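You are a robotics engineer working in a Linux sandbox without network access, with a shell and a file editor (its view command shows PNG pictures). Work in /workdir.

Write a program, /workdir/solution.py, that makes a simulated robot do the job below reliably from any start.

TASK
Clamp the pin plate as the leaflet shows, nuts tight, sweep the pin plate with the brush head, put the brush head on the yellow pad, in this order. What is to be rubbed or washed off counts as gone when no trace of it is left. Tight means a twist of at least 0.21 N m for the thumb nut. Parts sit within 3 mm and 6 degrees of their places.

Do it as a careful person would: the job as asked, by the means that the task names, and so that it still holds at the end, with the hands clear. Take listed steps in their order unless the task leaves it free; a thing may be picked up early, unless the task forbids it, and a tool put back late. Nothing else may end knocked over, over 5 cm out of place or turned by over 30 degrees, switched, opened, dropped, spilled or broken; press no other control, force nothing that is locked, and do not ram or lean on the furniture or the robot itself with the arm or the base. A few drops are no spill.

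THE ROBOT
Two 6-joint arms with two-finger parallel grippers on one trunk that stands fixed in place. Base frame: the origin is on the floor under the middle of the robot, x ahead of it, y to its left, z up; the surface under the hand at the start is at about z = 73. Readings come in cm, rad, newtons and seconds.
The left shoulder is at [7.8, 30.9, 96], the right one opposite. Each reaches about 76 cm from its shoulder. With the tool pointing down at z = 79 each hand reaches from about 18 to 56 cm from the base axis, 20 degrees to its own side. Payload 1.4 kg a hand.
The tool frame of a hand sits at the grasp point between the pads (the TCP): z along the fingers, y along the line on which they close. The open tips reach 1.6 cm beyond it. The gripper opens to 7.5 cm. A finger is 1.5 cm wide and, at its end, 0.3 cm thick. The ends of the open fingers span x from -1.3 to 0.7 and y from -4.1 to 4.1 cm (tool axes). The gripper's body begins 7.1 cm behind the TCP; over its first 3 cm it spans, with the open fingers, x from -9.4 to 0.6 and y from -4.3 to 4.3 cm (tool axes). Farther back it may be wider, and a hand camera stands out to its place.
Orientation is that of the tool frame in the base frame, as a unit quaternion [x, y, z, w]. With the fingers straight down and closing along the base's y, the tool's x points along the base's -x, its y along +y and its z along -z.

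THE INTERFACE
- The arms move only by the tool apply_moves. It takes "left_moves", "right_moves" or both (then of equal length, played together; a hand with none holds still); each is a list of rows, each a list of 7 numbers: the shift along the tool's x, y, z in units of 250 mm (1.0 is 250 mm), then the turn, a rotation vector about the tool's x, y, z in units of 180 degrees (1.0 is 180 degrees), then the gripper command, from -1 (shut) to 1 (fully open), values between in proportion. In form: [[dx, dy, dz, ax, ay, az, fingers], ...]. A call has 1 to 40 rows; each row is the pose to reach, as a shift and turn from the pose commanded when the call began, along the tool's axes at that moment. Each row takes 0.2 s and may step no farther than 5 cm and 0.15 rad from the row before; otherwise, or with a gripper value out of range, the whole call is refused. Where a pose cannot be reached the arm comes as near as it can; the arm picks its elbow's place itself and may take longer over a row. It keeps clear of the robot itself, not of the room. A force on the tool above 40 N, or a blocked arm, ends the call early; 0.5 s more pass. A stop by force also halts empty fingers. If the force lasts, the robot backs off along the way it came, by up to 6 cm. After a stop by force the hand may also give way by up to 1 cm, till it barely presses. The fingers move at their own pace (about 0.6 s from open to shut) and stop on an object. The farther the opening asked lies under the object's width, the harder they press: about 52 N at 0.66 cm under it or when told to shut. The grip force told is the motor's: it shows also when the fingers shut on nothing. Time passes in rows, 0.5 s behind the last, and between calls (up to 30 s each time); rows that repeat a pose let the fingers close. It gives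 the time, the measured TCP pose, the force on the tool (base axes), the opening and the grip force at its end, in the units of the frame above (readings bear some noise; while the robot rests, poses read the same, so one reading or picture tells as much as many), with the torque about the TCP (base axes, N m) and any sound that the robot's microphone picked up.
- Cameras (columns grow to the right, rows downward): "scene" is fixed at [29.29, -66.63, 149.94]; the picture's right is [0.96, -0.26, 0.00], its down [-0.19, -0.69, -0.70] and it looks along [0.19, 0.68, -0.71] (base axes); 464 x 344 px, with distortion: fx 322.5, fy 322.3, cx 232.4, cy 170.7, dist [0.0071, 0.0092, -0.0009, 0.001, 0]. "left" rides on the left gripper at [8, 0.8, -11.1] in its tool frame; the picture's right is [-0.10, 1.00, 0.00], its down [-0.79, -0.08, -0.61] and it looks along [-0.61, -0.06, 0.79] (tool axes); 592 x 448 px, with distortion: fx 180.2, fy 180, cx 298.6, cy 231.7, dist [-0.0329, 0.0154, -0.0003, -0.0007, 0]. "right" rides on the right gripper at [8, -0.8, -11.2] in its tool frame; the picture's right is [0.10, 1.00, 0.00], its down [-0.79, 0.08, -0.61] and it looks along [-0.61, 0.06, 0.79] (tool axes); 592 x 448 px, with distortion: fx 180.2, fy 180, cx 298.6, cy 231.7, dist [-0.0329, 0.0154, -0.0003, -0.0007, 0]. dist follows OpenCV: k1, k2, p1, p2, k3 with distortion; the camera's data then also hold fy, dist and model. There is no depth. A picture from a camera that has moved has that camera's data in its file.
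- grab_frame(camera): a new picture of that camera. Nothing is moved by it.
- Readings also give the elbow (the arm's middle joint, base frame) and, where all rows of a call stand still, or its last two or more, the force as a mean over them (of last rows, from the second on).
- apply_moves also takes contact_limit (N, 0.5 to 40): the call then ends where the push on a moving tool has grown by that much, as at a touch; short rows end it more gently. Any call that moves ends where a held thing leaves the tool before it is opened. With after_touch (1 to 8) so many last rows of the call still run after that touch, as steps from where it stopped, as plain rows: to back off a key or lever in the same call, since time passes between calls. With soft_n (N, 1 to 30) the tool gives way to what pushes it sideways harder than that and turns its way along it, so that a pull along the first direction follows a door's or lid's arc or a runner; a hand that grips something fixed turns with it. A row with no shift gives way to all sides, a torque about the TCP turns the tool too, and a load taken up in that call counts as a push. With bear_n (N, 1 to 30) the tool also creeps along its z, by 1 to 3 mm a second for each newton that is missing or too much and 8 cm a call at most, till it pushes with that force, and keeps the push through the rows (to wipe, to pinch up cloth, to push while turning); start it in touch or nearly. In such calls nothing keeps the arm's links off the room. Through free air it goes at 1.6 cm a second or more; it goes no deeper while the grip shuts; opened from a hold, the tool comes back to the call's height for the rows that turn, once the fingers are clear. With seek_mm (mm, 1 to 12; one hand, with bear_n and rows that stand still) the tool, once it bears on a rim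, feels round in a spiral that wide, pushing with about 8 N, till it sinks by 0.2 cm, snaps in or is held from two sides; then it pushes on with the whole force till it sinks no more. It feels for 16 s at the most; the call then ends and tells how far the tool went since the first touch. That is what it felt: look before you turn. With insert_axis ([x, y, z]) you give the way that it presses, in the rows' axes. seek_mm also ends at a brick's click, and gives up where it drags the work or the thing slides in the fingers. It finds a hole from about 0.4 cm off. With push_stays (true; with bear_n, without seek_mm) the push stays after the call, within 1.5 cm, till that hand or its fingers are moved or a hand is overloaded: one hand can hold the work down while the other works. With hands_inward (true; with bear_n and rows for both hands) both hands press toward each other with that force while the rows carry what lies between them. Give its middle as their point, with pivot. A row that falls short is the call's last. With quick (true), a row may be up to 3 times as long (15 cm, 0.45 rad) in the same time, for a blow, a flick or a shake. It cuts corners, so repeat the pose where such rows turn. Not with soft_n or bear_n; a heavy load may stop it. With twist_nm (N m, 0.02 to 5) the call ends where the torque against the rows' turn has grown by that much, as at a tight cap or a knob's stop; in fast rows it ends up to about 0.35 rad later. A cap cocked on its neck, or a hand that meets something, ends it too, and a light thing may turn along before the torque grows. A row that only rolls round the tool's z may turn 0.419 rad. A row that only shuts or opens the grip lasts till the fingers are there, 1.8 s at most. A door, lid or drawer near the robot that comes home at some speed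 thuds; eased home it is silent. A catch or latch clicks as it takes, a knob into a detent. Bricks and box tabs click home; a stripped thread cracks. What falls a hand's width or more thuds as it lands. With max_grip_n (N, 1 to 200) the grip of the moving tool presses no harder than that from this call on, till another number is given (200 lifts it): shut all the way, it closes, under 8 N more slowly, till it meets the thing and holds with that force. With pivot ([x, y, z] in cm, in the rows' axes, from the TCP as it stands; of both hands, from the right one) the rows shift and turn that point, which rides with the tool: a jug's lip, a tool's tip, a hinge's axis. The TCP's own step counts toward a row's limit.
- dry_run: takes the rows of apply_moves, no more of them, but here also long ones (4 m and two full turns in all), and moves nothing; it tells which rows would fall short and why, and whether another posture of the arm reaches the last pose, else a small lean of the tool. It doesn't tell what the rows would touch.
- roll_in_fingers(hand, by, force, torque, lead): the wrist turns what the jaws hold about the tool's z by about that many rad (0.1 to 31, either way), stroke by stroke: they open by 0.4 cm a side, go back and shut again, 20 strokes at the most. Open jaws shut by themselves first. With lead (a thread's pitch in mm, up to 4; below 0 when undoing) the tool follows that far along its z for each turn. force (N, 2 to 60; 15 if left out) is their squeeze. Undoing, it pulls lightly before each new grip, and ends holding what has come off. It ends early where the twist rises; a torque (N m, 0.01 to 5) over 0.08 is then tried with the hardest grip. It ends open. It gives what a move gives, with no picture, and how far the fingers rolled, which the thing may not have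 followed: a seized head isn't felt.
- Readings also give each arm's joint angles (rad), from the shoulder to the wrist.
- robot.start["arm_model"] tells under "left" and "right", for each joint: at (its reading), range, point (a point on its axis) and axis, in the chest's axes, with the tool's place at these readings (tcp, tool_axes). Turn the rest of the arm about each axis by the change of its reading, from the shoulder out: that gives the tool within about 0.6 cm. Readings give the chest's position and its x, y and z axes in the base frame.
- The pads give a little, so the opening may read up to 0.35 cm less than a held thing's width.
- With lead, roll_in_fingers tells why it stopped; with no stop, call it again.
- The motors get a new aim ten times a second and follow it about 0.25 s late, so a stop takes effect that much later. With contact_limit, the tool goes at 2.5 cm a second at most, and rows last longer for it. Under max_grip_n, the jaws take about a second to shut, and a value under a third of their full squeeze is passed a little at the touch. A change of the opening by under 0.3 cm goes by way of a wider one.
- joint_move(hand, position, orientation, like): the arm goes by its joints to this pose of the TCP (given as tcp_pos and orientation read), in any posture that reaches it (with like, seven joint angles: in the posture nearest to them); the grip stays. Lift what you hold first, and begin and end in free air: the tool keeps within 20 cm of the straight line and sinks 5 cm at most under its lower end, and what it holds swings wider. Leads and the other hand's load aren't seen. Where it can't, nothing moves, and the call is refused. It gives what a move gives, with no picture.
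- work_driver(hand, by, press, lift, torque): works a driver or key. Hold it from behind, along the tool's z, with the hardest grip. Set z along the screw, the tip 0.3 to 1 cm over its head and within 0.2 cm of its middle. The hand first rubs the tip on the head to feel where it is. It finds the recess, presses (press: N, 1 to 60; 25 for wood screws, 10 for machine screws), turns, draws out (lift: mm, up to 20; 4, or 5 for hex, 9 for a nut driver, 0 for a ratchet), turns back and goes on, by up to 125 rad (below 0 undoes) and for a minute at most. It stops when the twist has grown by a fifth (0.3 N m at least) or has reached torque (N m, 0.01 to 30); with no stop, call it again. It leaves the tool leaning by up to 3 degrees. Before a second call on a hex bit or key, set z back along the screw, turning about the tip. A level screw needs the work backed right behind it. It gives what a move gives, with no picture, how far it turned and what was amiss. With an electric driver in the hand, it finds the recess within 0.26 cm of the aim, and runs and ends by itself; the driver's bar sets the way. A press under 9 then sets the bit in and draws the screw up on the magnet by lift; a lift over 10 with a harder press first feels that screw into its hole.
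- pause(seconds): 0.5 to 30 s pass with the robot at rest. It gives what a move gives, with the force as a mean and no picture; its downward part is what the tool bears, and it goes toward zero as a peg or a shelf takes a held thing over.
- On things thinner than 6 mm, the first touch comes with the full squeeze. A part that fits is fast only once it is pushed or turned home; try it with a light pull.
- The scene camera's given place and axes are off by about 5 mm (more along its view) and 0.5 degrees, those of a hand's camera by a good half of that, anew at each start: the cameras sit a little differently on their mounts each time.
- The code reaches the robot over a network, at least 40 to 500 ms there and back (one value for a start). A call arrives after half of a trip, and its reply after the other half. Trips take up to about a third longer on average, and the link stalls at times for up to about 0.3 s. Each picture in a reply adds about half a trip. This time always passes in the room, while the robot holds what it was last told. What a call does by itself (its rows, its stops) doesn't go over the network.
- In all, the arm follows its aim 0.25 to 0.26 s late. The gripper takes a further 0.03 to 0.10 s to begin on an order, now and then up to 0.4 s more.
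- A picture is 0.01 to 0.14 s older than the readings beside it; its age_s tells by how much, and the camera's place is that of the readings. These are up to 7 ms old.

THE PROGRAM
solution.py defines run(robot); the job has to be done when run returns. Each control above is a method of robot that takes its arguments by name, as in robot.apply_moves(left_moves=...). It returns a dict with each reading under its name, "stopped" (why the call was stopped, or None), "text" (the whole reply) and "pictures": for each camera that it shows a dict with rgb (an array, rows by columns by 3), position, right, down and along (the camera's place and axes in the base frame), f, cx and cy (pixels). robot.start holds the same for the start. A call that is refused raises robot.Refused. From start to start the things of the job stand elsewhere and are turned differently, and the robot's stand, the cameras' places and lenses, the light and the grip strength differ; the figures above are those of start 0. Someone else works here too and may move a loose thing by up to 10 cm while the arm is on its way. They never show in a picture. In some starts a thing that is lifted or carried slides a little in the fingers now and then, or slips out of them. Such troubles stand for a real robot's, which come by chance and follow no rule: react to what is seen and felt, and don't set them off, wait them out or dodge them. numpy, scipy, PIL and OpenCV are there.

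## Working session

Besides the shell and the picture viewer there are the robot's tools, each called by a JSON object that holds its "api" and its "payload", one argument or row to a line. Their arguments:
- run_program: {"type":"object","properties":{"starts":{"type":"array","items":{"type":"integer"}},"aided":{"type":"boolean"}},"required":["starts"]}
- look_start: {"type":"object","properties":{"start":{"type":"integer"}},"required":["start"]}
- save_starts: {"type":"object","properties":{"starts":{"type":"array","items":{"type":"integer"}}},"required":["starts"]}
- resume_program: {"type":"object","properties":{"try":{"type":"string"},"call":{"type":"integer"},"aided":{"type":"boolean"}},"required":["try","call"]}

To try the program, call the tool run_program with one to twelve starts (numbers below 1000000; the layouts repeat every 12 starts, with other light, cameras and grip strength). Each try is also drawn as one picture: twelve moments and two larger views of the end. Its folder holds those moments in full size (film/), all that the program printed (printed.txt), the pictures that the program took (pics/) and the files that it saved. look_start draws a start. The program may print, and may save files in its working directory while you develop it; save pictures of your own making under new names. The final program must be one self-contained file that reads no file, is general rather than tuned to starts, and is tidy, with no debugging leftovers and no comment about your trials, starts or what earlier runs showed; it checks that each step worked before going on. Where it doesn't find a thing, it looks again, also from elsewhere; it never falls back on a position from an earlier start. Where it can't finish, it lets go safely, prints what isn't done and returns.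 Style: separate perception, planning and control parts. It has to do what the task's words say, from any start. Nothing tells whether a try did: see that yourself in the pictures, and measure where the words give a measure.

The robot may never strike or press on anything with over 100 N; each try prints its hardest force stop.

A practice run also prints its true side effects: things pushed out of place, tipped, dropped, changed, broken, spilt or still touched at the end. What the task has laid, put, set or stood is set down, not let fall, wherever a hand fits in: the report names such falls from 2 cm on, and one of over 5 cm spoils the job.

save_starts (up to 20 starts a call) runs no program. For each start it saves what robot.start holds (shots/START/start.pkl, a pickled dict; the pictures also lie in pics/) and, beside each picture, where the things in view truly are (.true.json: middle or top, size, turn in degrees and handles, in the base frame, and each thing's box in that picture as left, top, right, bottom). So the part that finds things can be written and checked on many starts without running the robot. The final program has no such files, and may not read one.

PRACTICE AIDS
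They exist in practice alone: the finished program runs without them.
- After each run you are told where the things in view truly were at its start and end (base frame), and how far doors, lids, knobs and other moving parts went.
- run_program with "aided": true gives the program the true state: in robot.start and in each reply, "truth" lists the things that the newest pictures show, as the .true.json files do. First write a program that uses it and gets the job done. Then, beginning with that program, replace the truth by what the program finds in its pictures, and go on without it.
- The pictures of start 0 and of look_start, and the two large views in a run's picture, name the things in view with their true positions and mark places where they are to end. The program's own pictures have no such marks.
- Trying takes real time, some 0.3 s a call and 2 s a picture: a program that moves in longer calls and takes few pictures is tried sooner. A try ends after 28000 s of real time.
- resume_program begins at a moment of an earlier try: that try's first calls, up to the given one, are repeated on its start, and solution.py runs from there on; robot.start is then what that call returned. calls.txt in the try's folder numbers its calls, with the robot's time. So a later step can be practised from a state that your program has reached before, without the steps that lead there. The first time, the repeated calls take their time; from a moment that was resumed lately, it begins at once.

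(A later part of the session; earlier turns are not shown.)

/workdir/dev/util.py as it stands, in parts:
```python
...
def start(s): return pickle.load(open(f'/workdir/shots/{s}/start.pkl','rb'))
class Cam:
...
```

```bash
cd /workdir; ls -la --time-style=full-iso runs/006_start10/ runs/006_start10/pics | head -30; python3 -c "
import cv2,numpy as np,pickle
st,log=pickle.load(open('runs/006_start10/log.pkl','rb'))
ims=[]
for i,l in enumerate(log):
    im=l[4]['rgb'][::-1,::-1,::-1][100:].copy();cv2.putText(im,str(i),(5,20),0,.7,(0,255,255),2);ims.append(im)
for j in range(4): cv2.imwrite(f'pics/a{j}.png',np.vstack([np.hstack(ims[i:i+3]) for i in range(15*j,15*j+15,3)]))
"
```

```text
runs/006_start10/:
total 50212
drwxr-xr-x 4 agent agent     4096 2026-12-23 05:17:44.143825981 +0000 .
drwxr-xr-x 6 agent agent     4096 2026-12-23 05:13:03.275814134 +0000 ..
-rw-r--r-- 1 agent agent     2752 1970-01-01 00:00:00.000000000 +0000 calls.txt
drwxr-xr-x 2 agent agent     4096 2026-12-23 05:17:44.127825980 +0000 film
-rw-r--r-- 1 agent agent  1278004 1970-01-01 00:00:00.000000000 +0000 film.png
-rw-r--r-- 1 agent agent 50101548 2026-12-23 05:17:31.391825443 +0000 log.pkl
drwxr-xr-x 2 agent agent     4096 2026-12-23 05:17:26.460989461 +0000 pics
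-rw-r--r-- 1 agent agent     7007 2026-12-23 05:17:31.352770120 +0000 printed.txt
-rw-r--r-- 1 agent agent     3594 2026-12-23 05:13:03.283483602 +0000 solution.py

runs/006_start10/pics:
total 22164
drwxr-xr-x 2 agent agent   4096 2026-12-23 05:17:26.460989461 +0000 .
drwxr-xr-x 4 agent agent   4096 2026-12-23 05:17:44.143825981 +0000 ..
-rw-r--r-- 1 agent agent    277 1970-01-01 00:00:00.000000000 +0000 000_left.json
-rw-r--r-- 1 agent agent 309293 1970-01-01 00:00:00.000000000 +0000 000_left.png
-rw-r--r-- 1 agent agent    273 1970-01-01 00:00:00.000000000 +0000 000_right.json
-rw-r--r-- 1 agent agent 374140 1970-01-01 00:00:00.000000000 +0000 000_right.png
-rw-r--r-- 1 agent agent    274 1970-01-01 00:00:00.000000000 +0000 000_scene.json
-rw-r--r-- 1 agent agent 196282 1970-01-01 00:00:00.000000000 +0000 000_scene.png
-rw-r--r-- 1 agent agent    275 1970-01-01 00:00:00.000000000 +0000 002_right.json
-rw-r--r-- 1 agent agent 371803 1970-01-01 00:00:00.000000000 +0000 002_right.png
-rw-r--r-- 1 agent agent    275 1970-01-01 00:00:00.000000000 +0000 005_right.json
-rw-r--r-- 1 agent agent 389718 1970-01-01 00:00:00.000000000 +0000 005_right.png
-rw-r--r-- 1 agent agent    276 1970-01-01 00:00:00.000000000 +0000 007_right.json
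-rw-r--r-- 1 agent agent 383720 1970-01-01 00:00:00.000000000 +0000 007_right.png
-rw-r--r-- 1 agent agent    276 1970-01-01 00:00:00.000000000 +0000 010_right.json
-rw-r--r-- 1 agent agent 388217 1970-01-01 00:00:00.000000000 +0000 010_right.png
```

View /workdir/pics/a0.png

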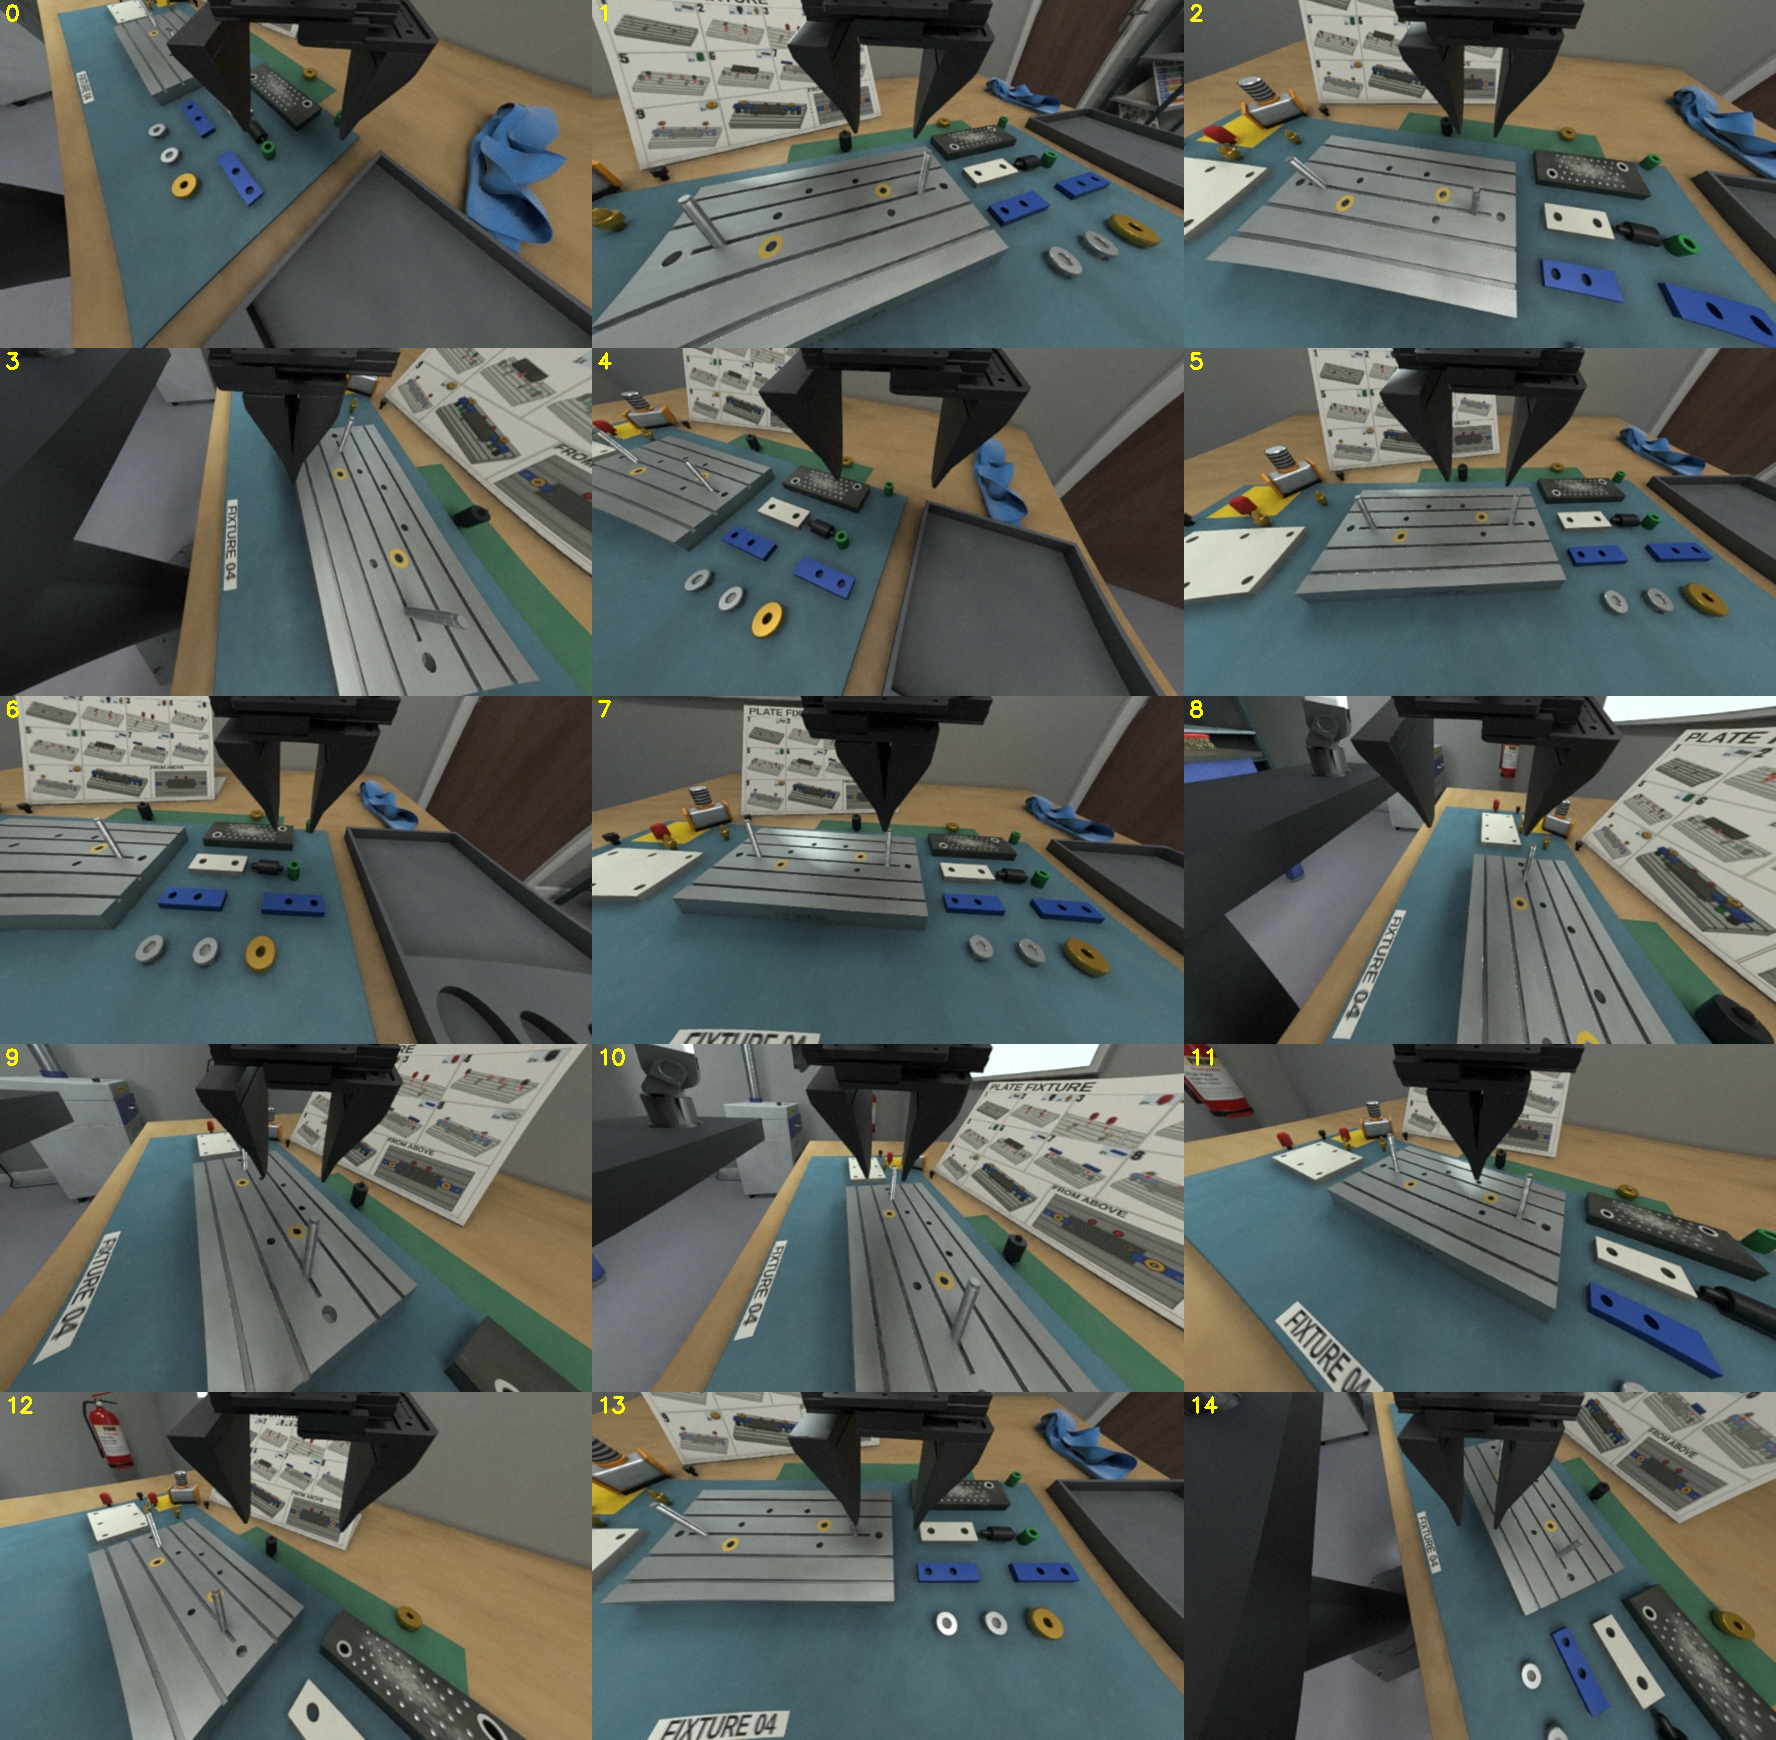

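View /workdir/pics/a2.png

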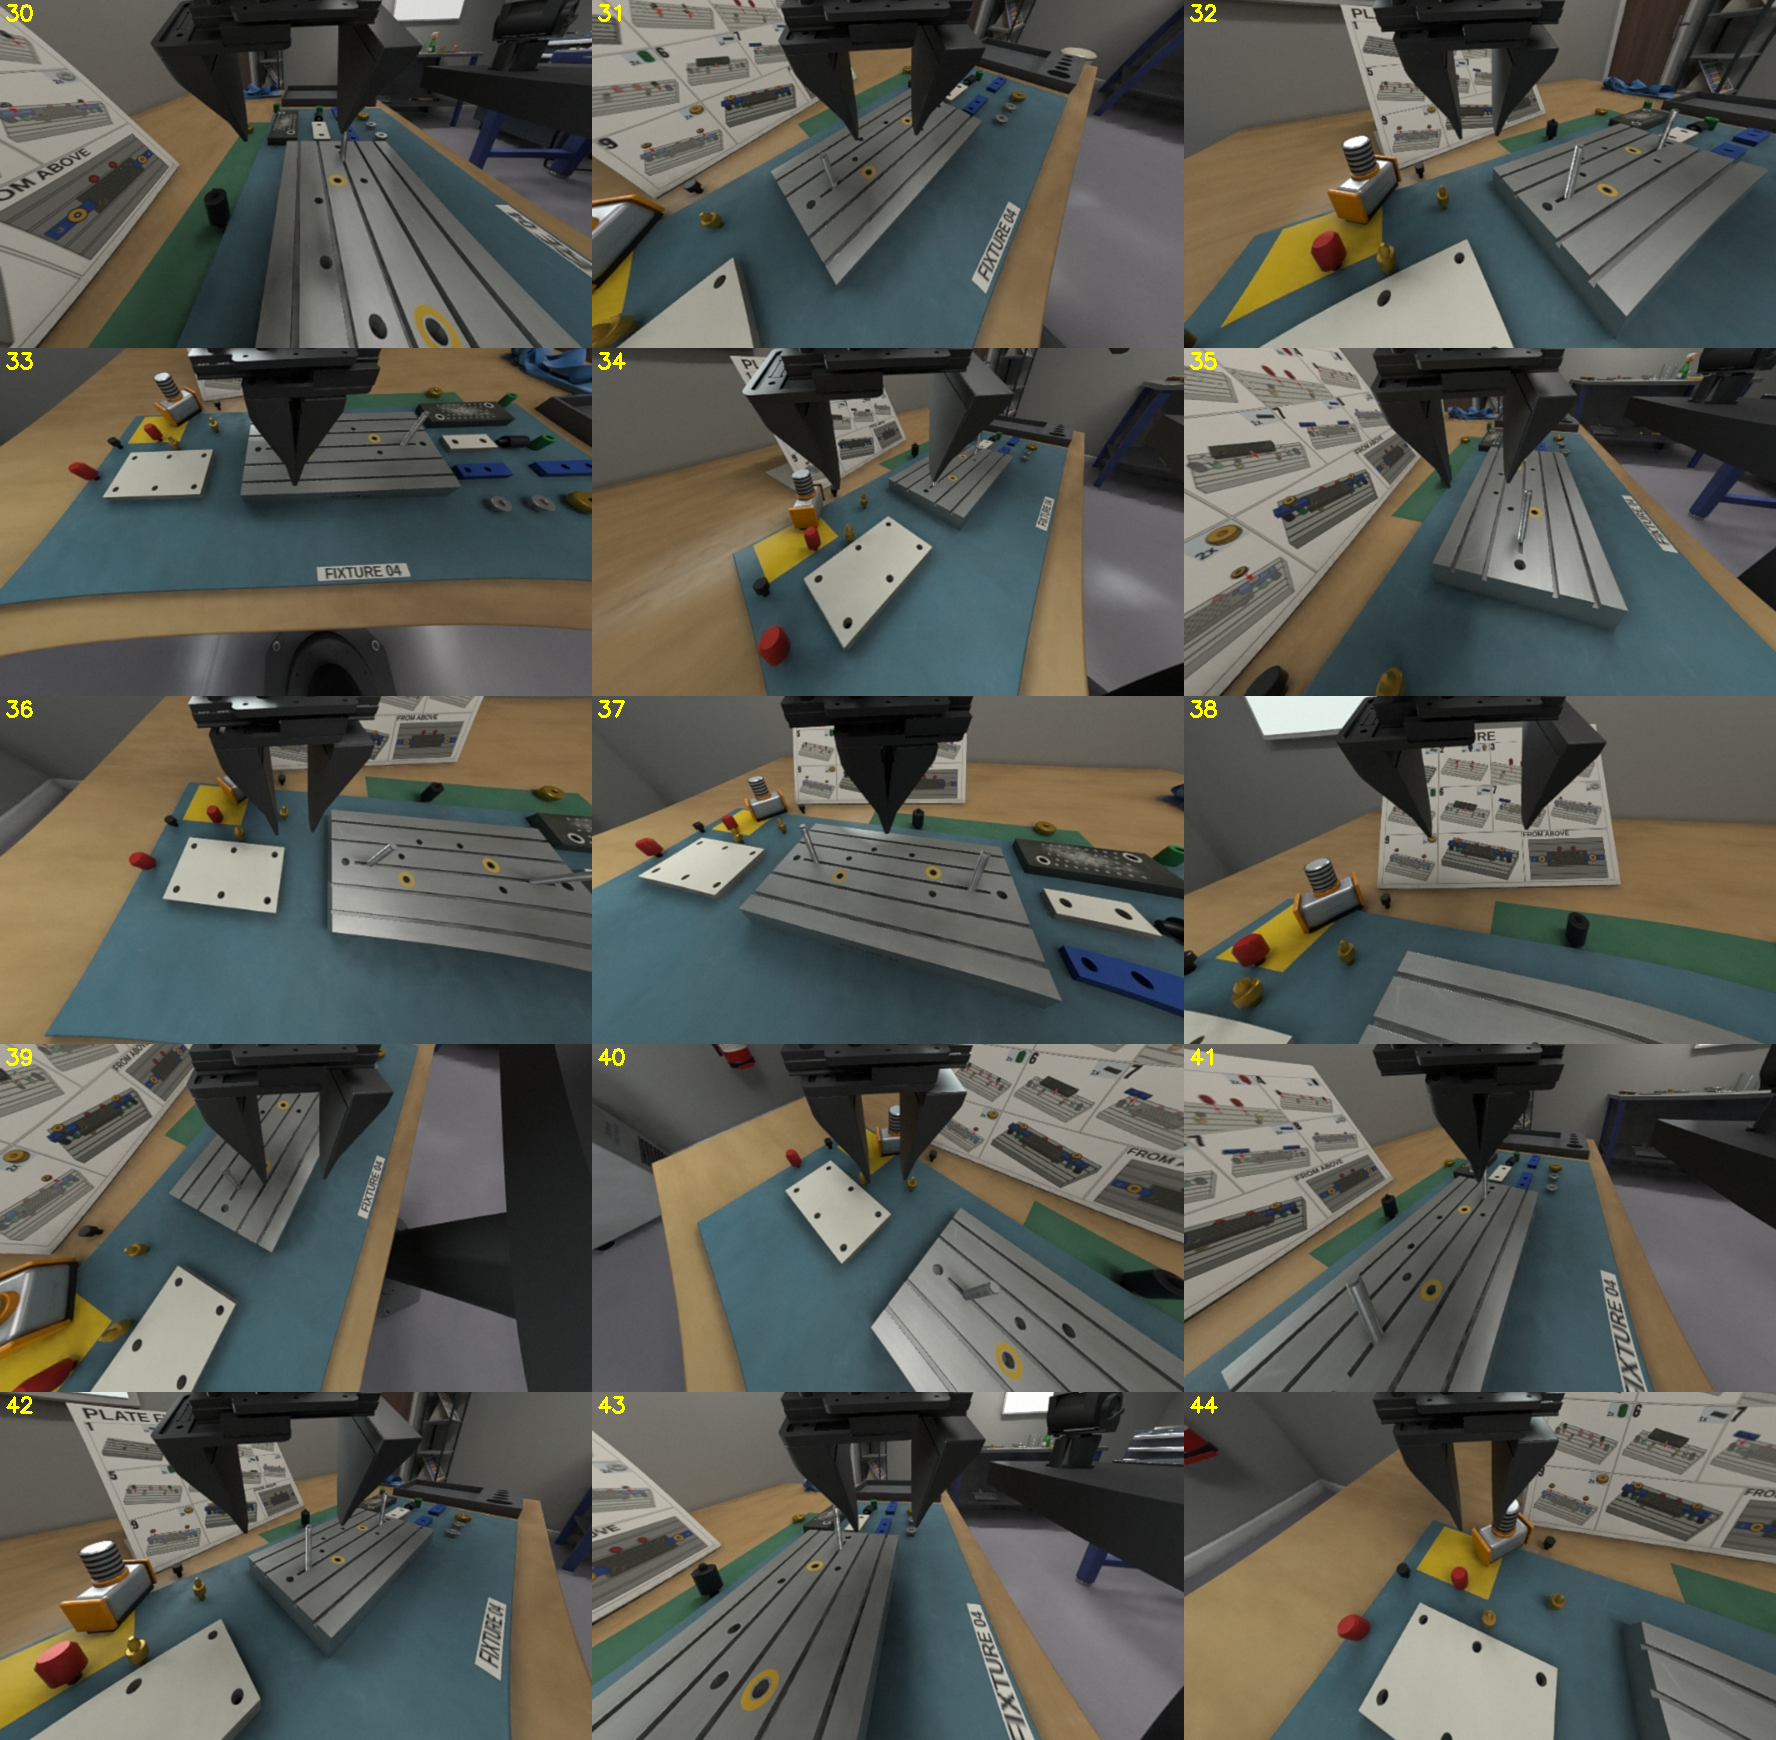

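```bash
cd /workdir/dev; cat >> util.py <<'EOF'
def ortho(c,z,x0=24,x1=76,y0=-50,y1=52,s=16,grid=True):
    xs=np.arange(x1,x0,-1/s);ys=np.arange(y1,y0,-1/s)
    P=np.stack([*np.meshgrid(xs,ys,indexing='ij'),np.full((len(xs),len(ys)),z)],-1)
    q=(P-c.p)@c.R;zz=np.maximum(q[...,2],1e-3);x=q[...,0]/zz;y=q[...,1]/zz;r2=np.minimum(x*x+y*y,20);k=c.d;f=1+k[0]*r2+k[1]*r2*r2
    u=(x*f+2*k[2]*x*y+k[3]*(r2+2*x*x))*c.K[0,0]+c.K[0,2];v=(y*f+k[2]*(r2+2*y*y)+2*k[3]*x*y)*c.K[1,1]+c.K[1,2]
    im=cv2.remap(c.rgb[...,::-1].copy(),u.astype('f4'),v.astype('f4'),cv2.INTER_CUBIC)
    if grid:
        for x in range(int(np.ceil(x0/5))*5,int(x1),5):
            for y in range(int(np.ceil(y0/5))*5,int(y1),5): cv2.drawMarker(im,(int((y1-y)*s),int((x1-x)*s)),(0,0,255),0,5)
            cv2.putText(im,str(x),(0,int((x1-x)*s)),0,.45,(0,255,255))
        for y in range(int(np.ceil(y0/5))*5,int(y1),5): cv2.putText(im,str(y),(int((y1-y)*s)-8,12),0,.45,(0,255,255))
    return im
EOF
python3 -c "
from util import *
c=Cam(start(1)['pictures']['scene']);c2=Cam(start(22)['pictures']['scene'])
cv2.imwrite('../pics/a.png',np.vstack([ortho(c,73.8,y0=-60),ortho(c2,73.8,y0=-60)]))
"
```

```text
(no output)
```

View /workdir/pics/a.png

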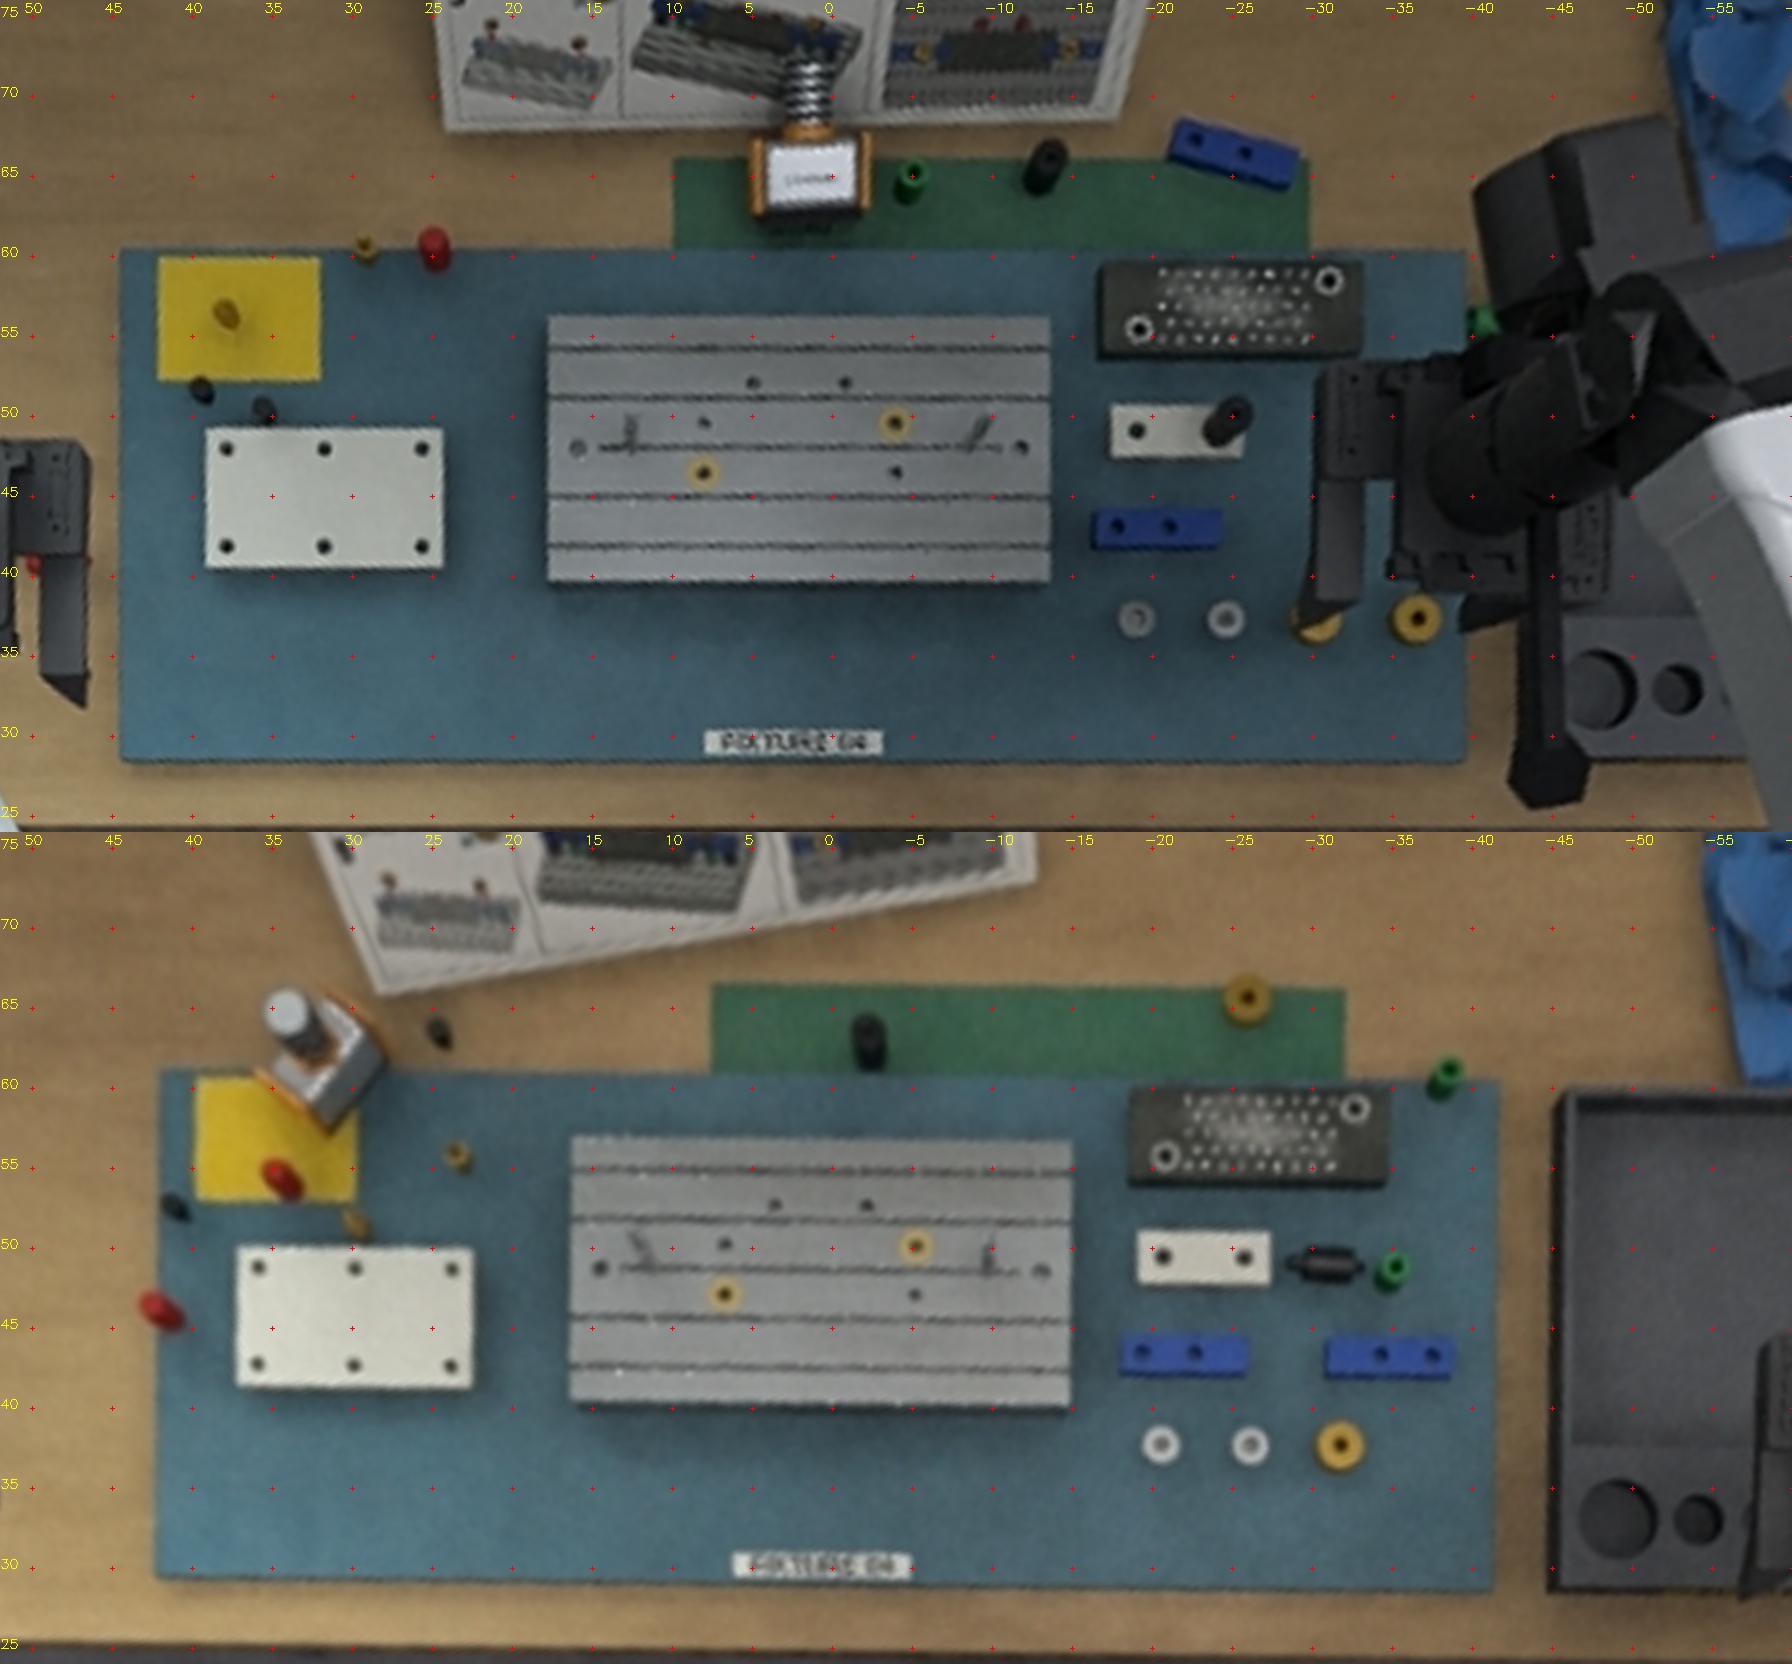

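```bash
cd /workdir; python3 -c "
import cv2,numpy as np,pickle
st,log=pickle.load(open('runs/006_start10/log.pkl','rb'))
def crop(i,x,y,w=148,h=112,s=4):
    im=log[i][4]['rgb'][::-1,::-1,::-1][100:]
    x=min(max(x-w//2,0),592-w);y=min(max(y-h//2,0),348-h)
    return cv2.resize(np.clip(im[y:y+h,x:x+w]*1.3,0,255).astype('u1'),None,fx=s,fy=s,interpolation=cv2.INTER_CUBIC)
ims=[crop(1,130,230),crop(1,500,240),crop(2,460,235),crop(32,180,190),crop(32,170,255),crop(38,120,215),crop(12,400,280),crop(42,130,200),crop(43,150,270),crop(4,200,220),crop(35,340,220),crop(14,500,260)]
cv2.imwrite('pics/a.png',np.vstack([np.hstack(ims[i:i+3]) for i in range(0,12,3)]))
"
```

```text
(no output)
```

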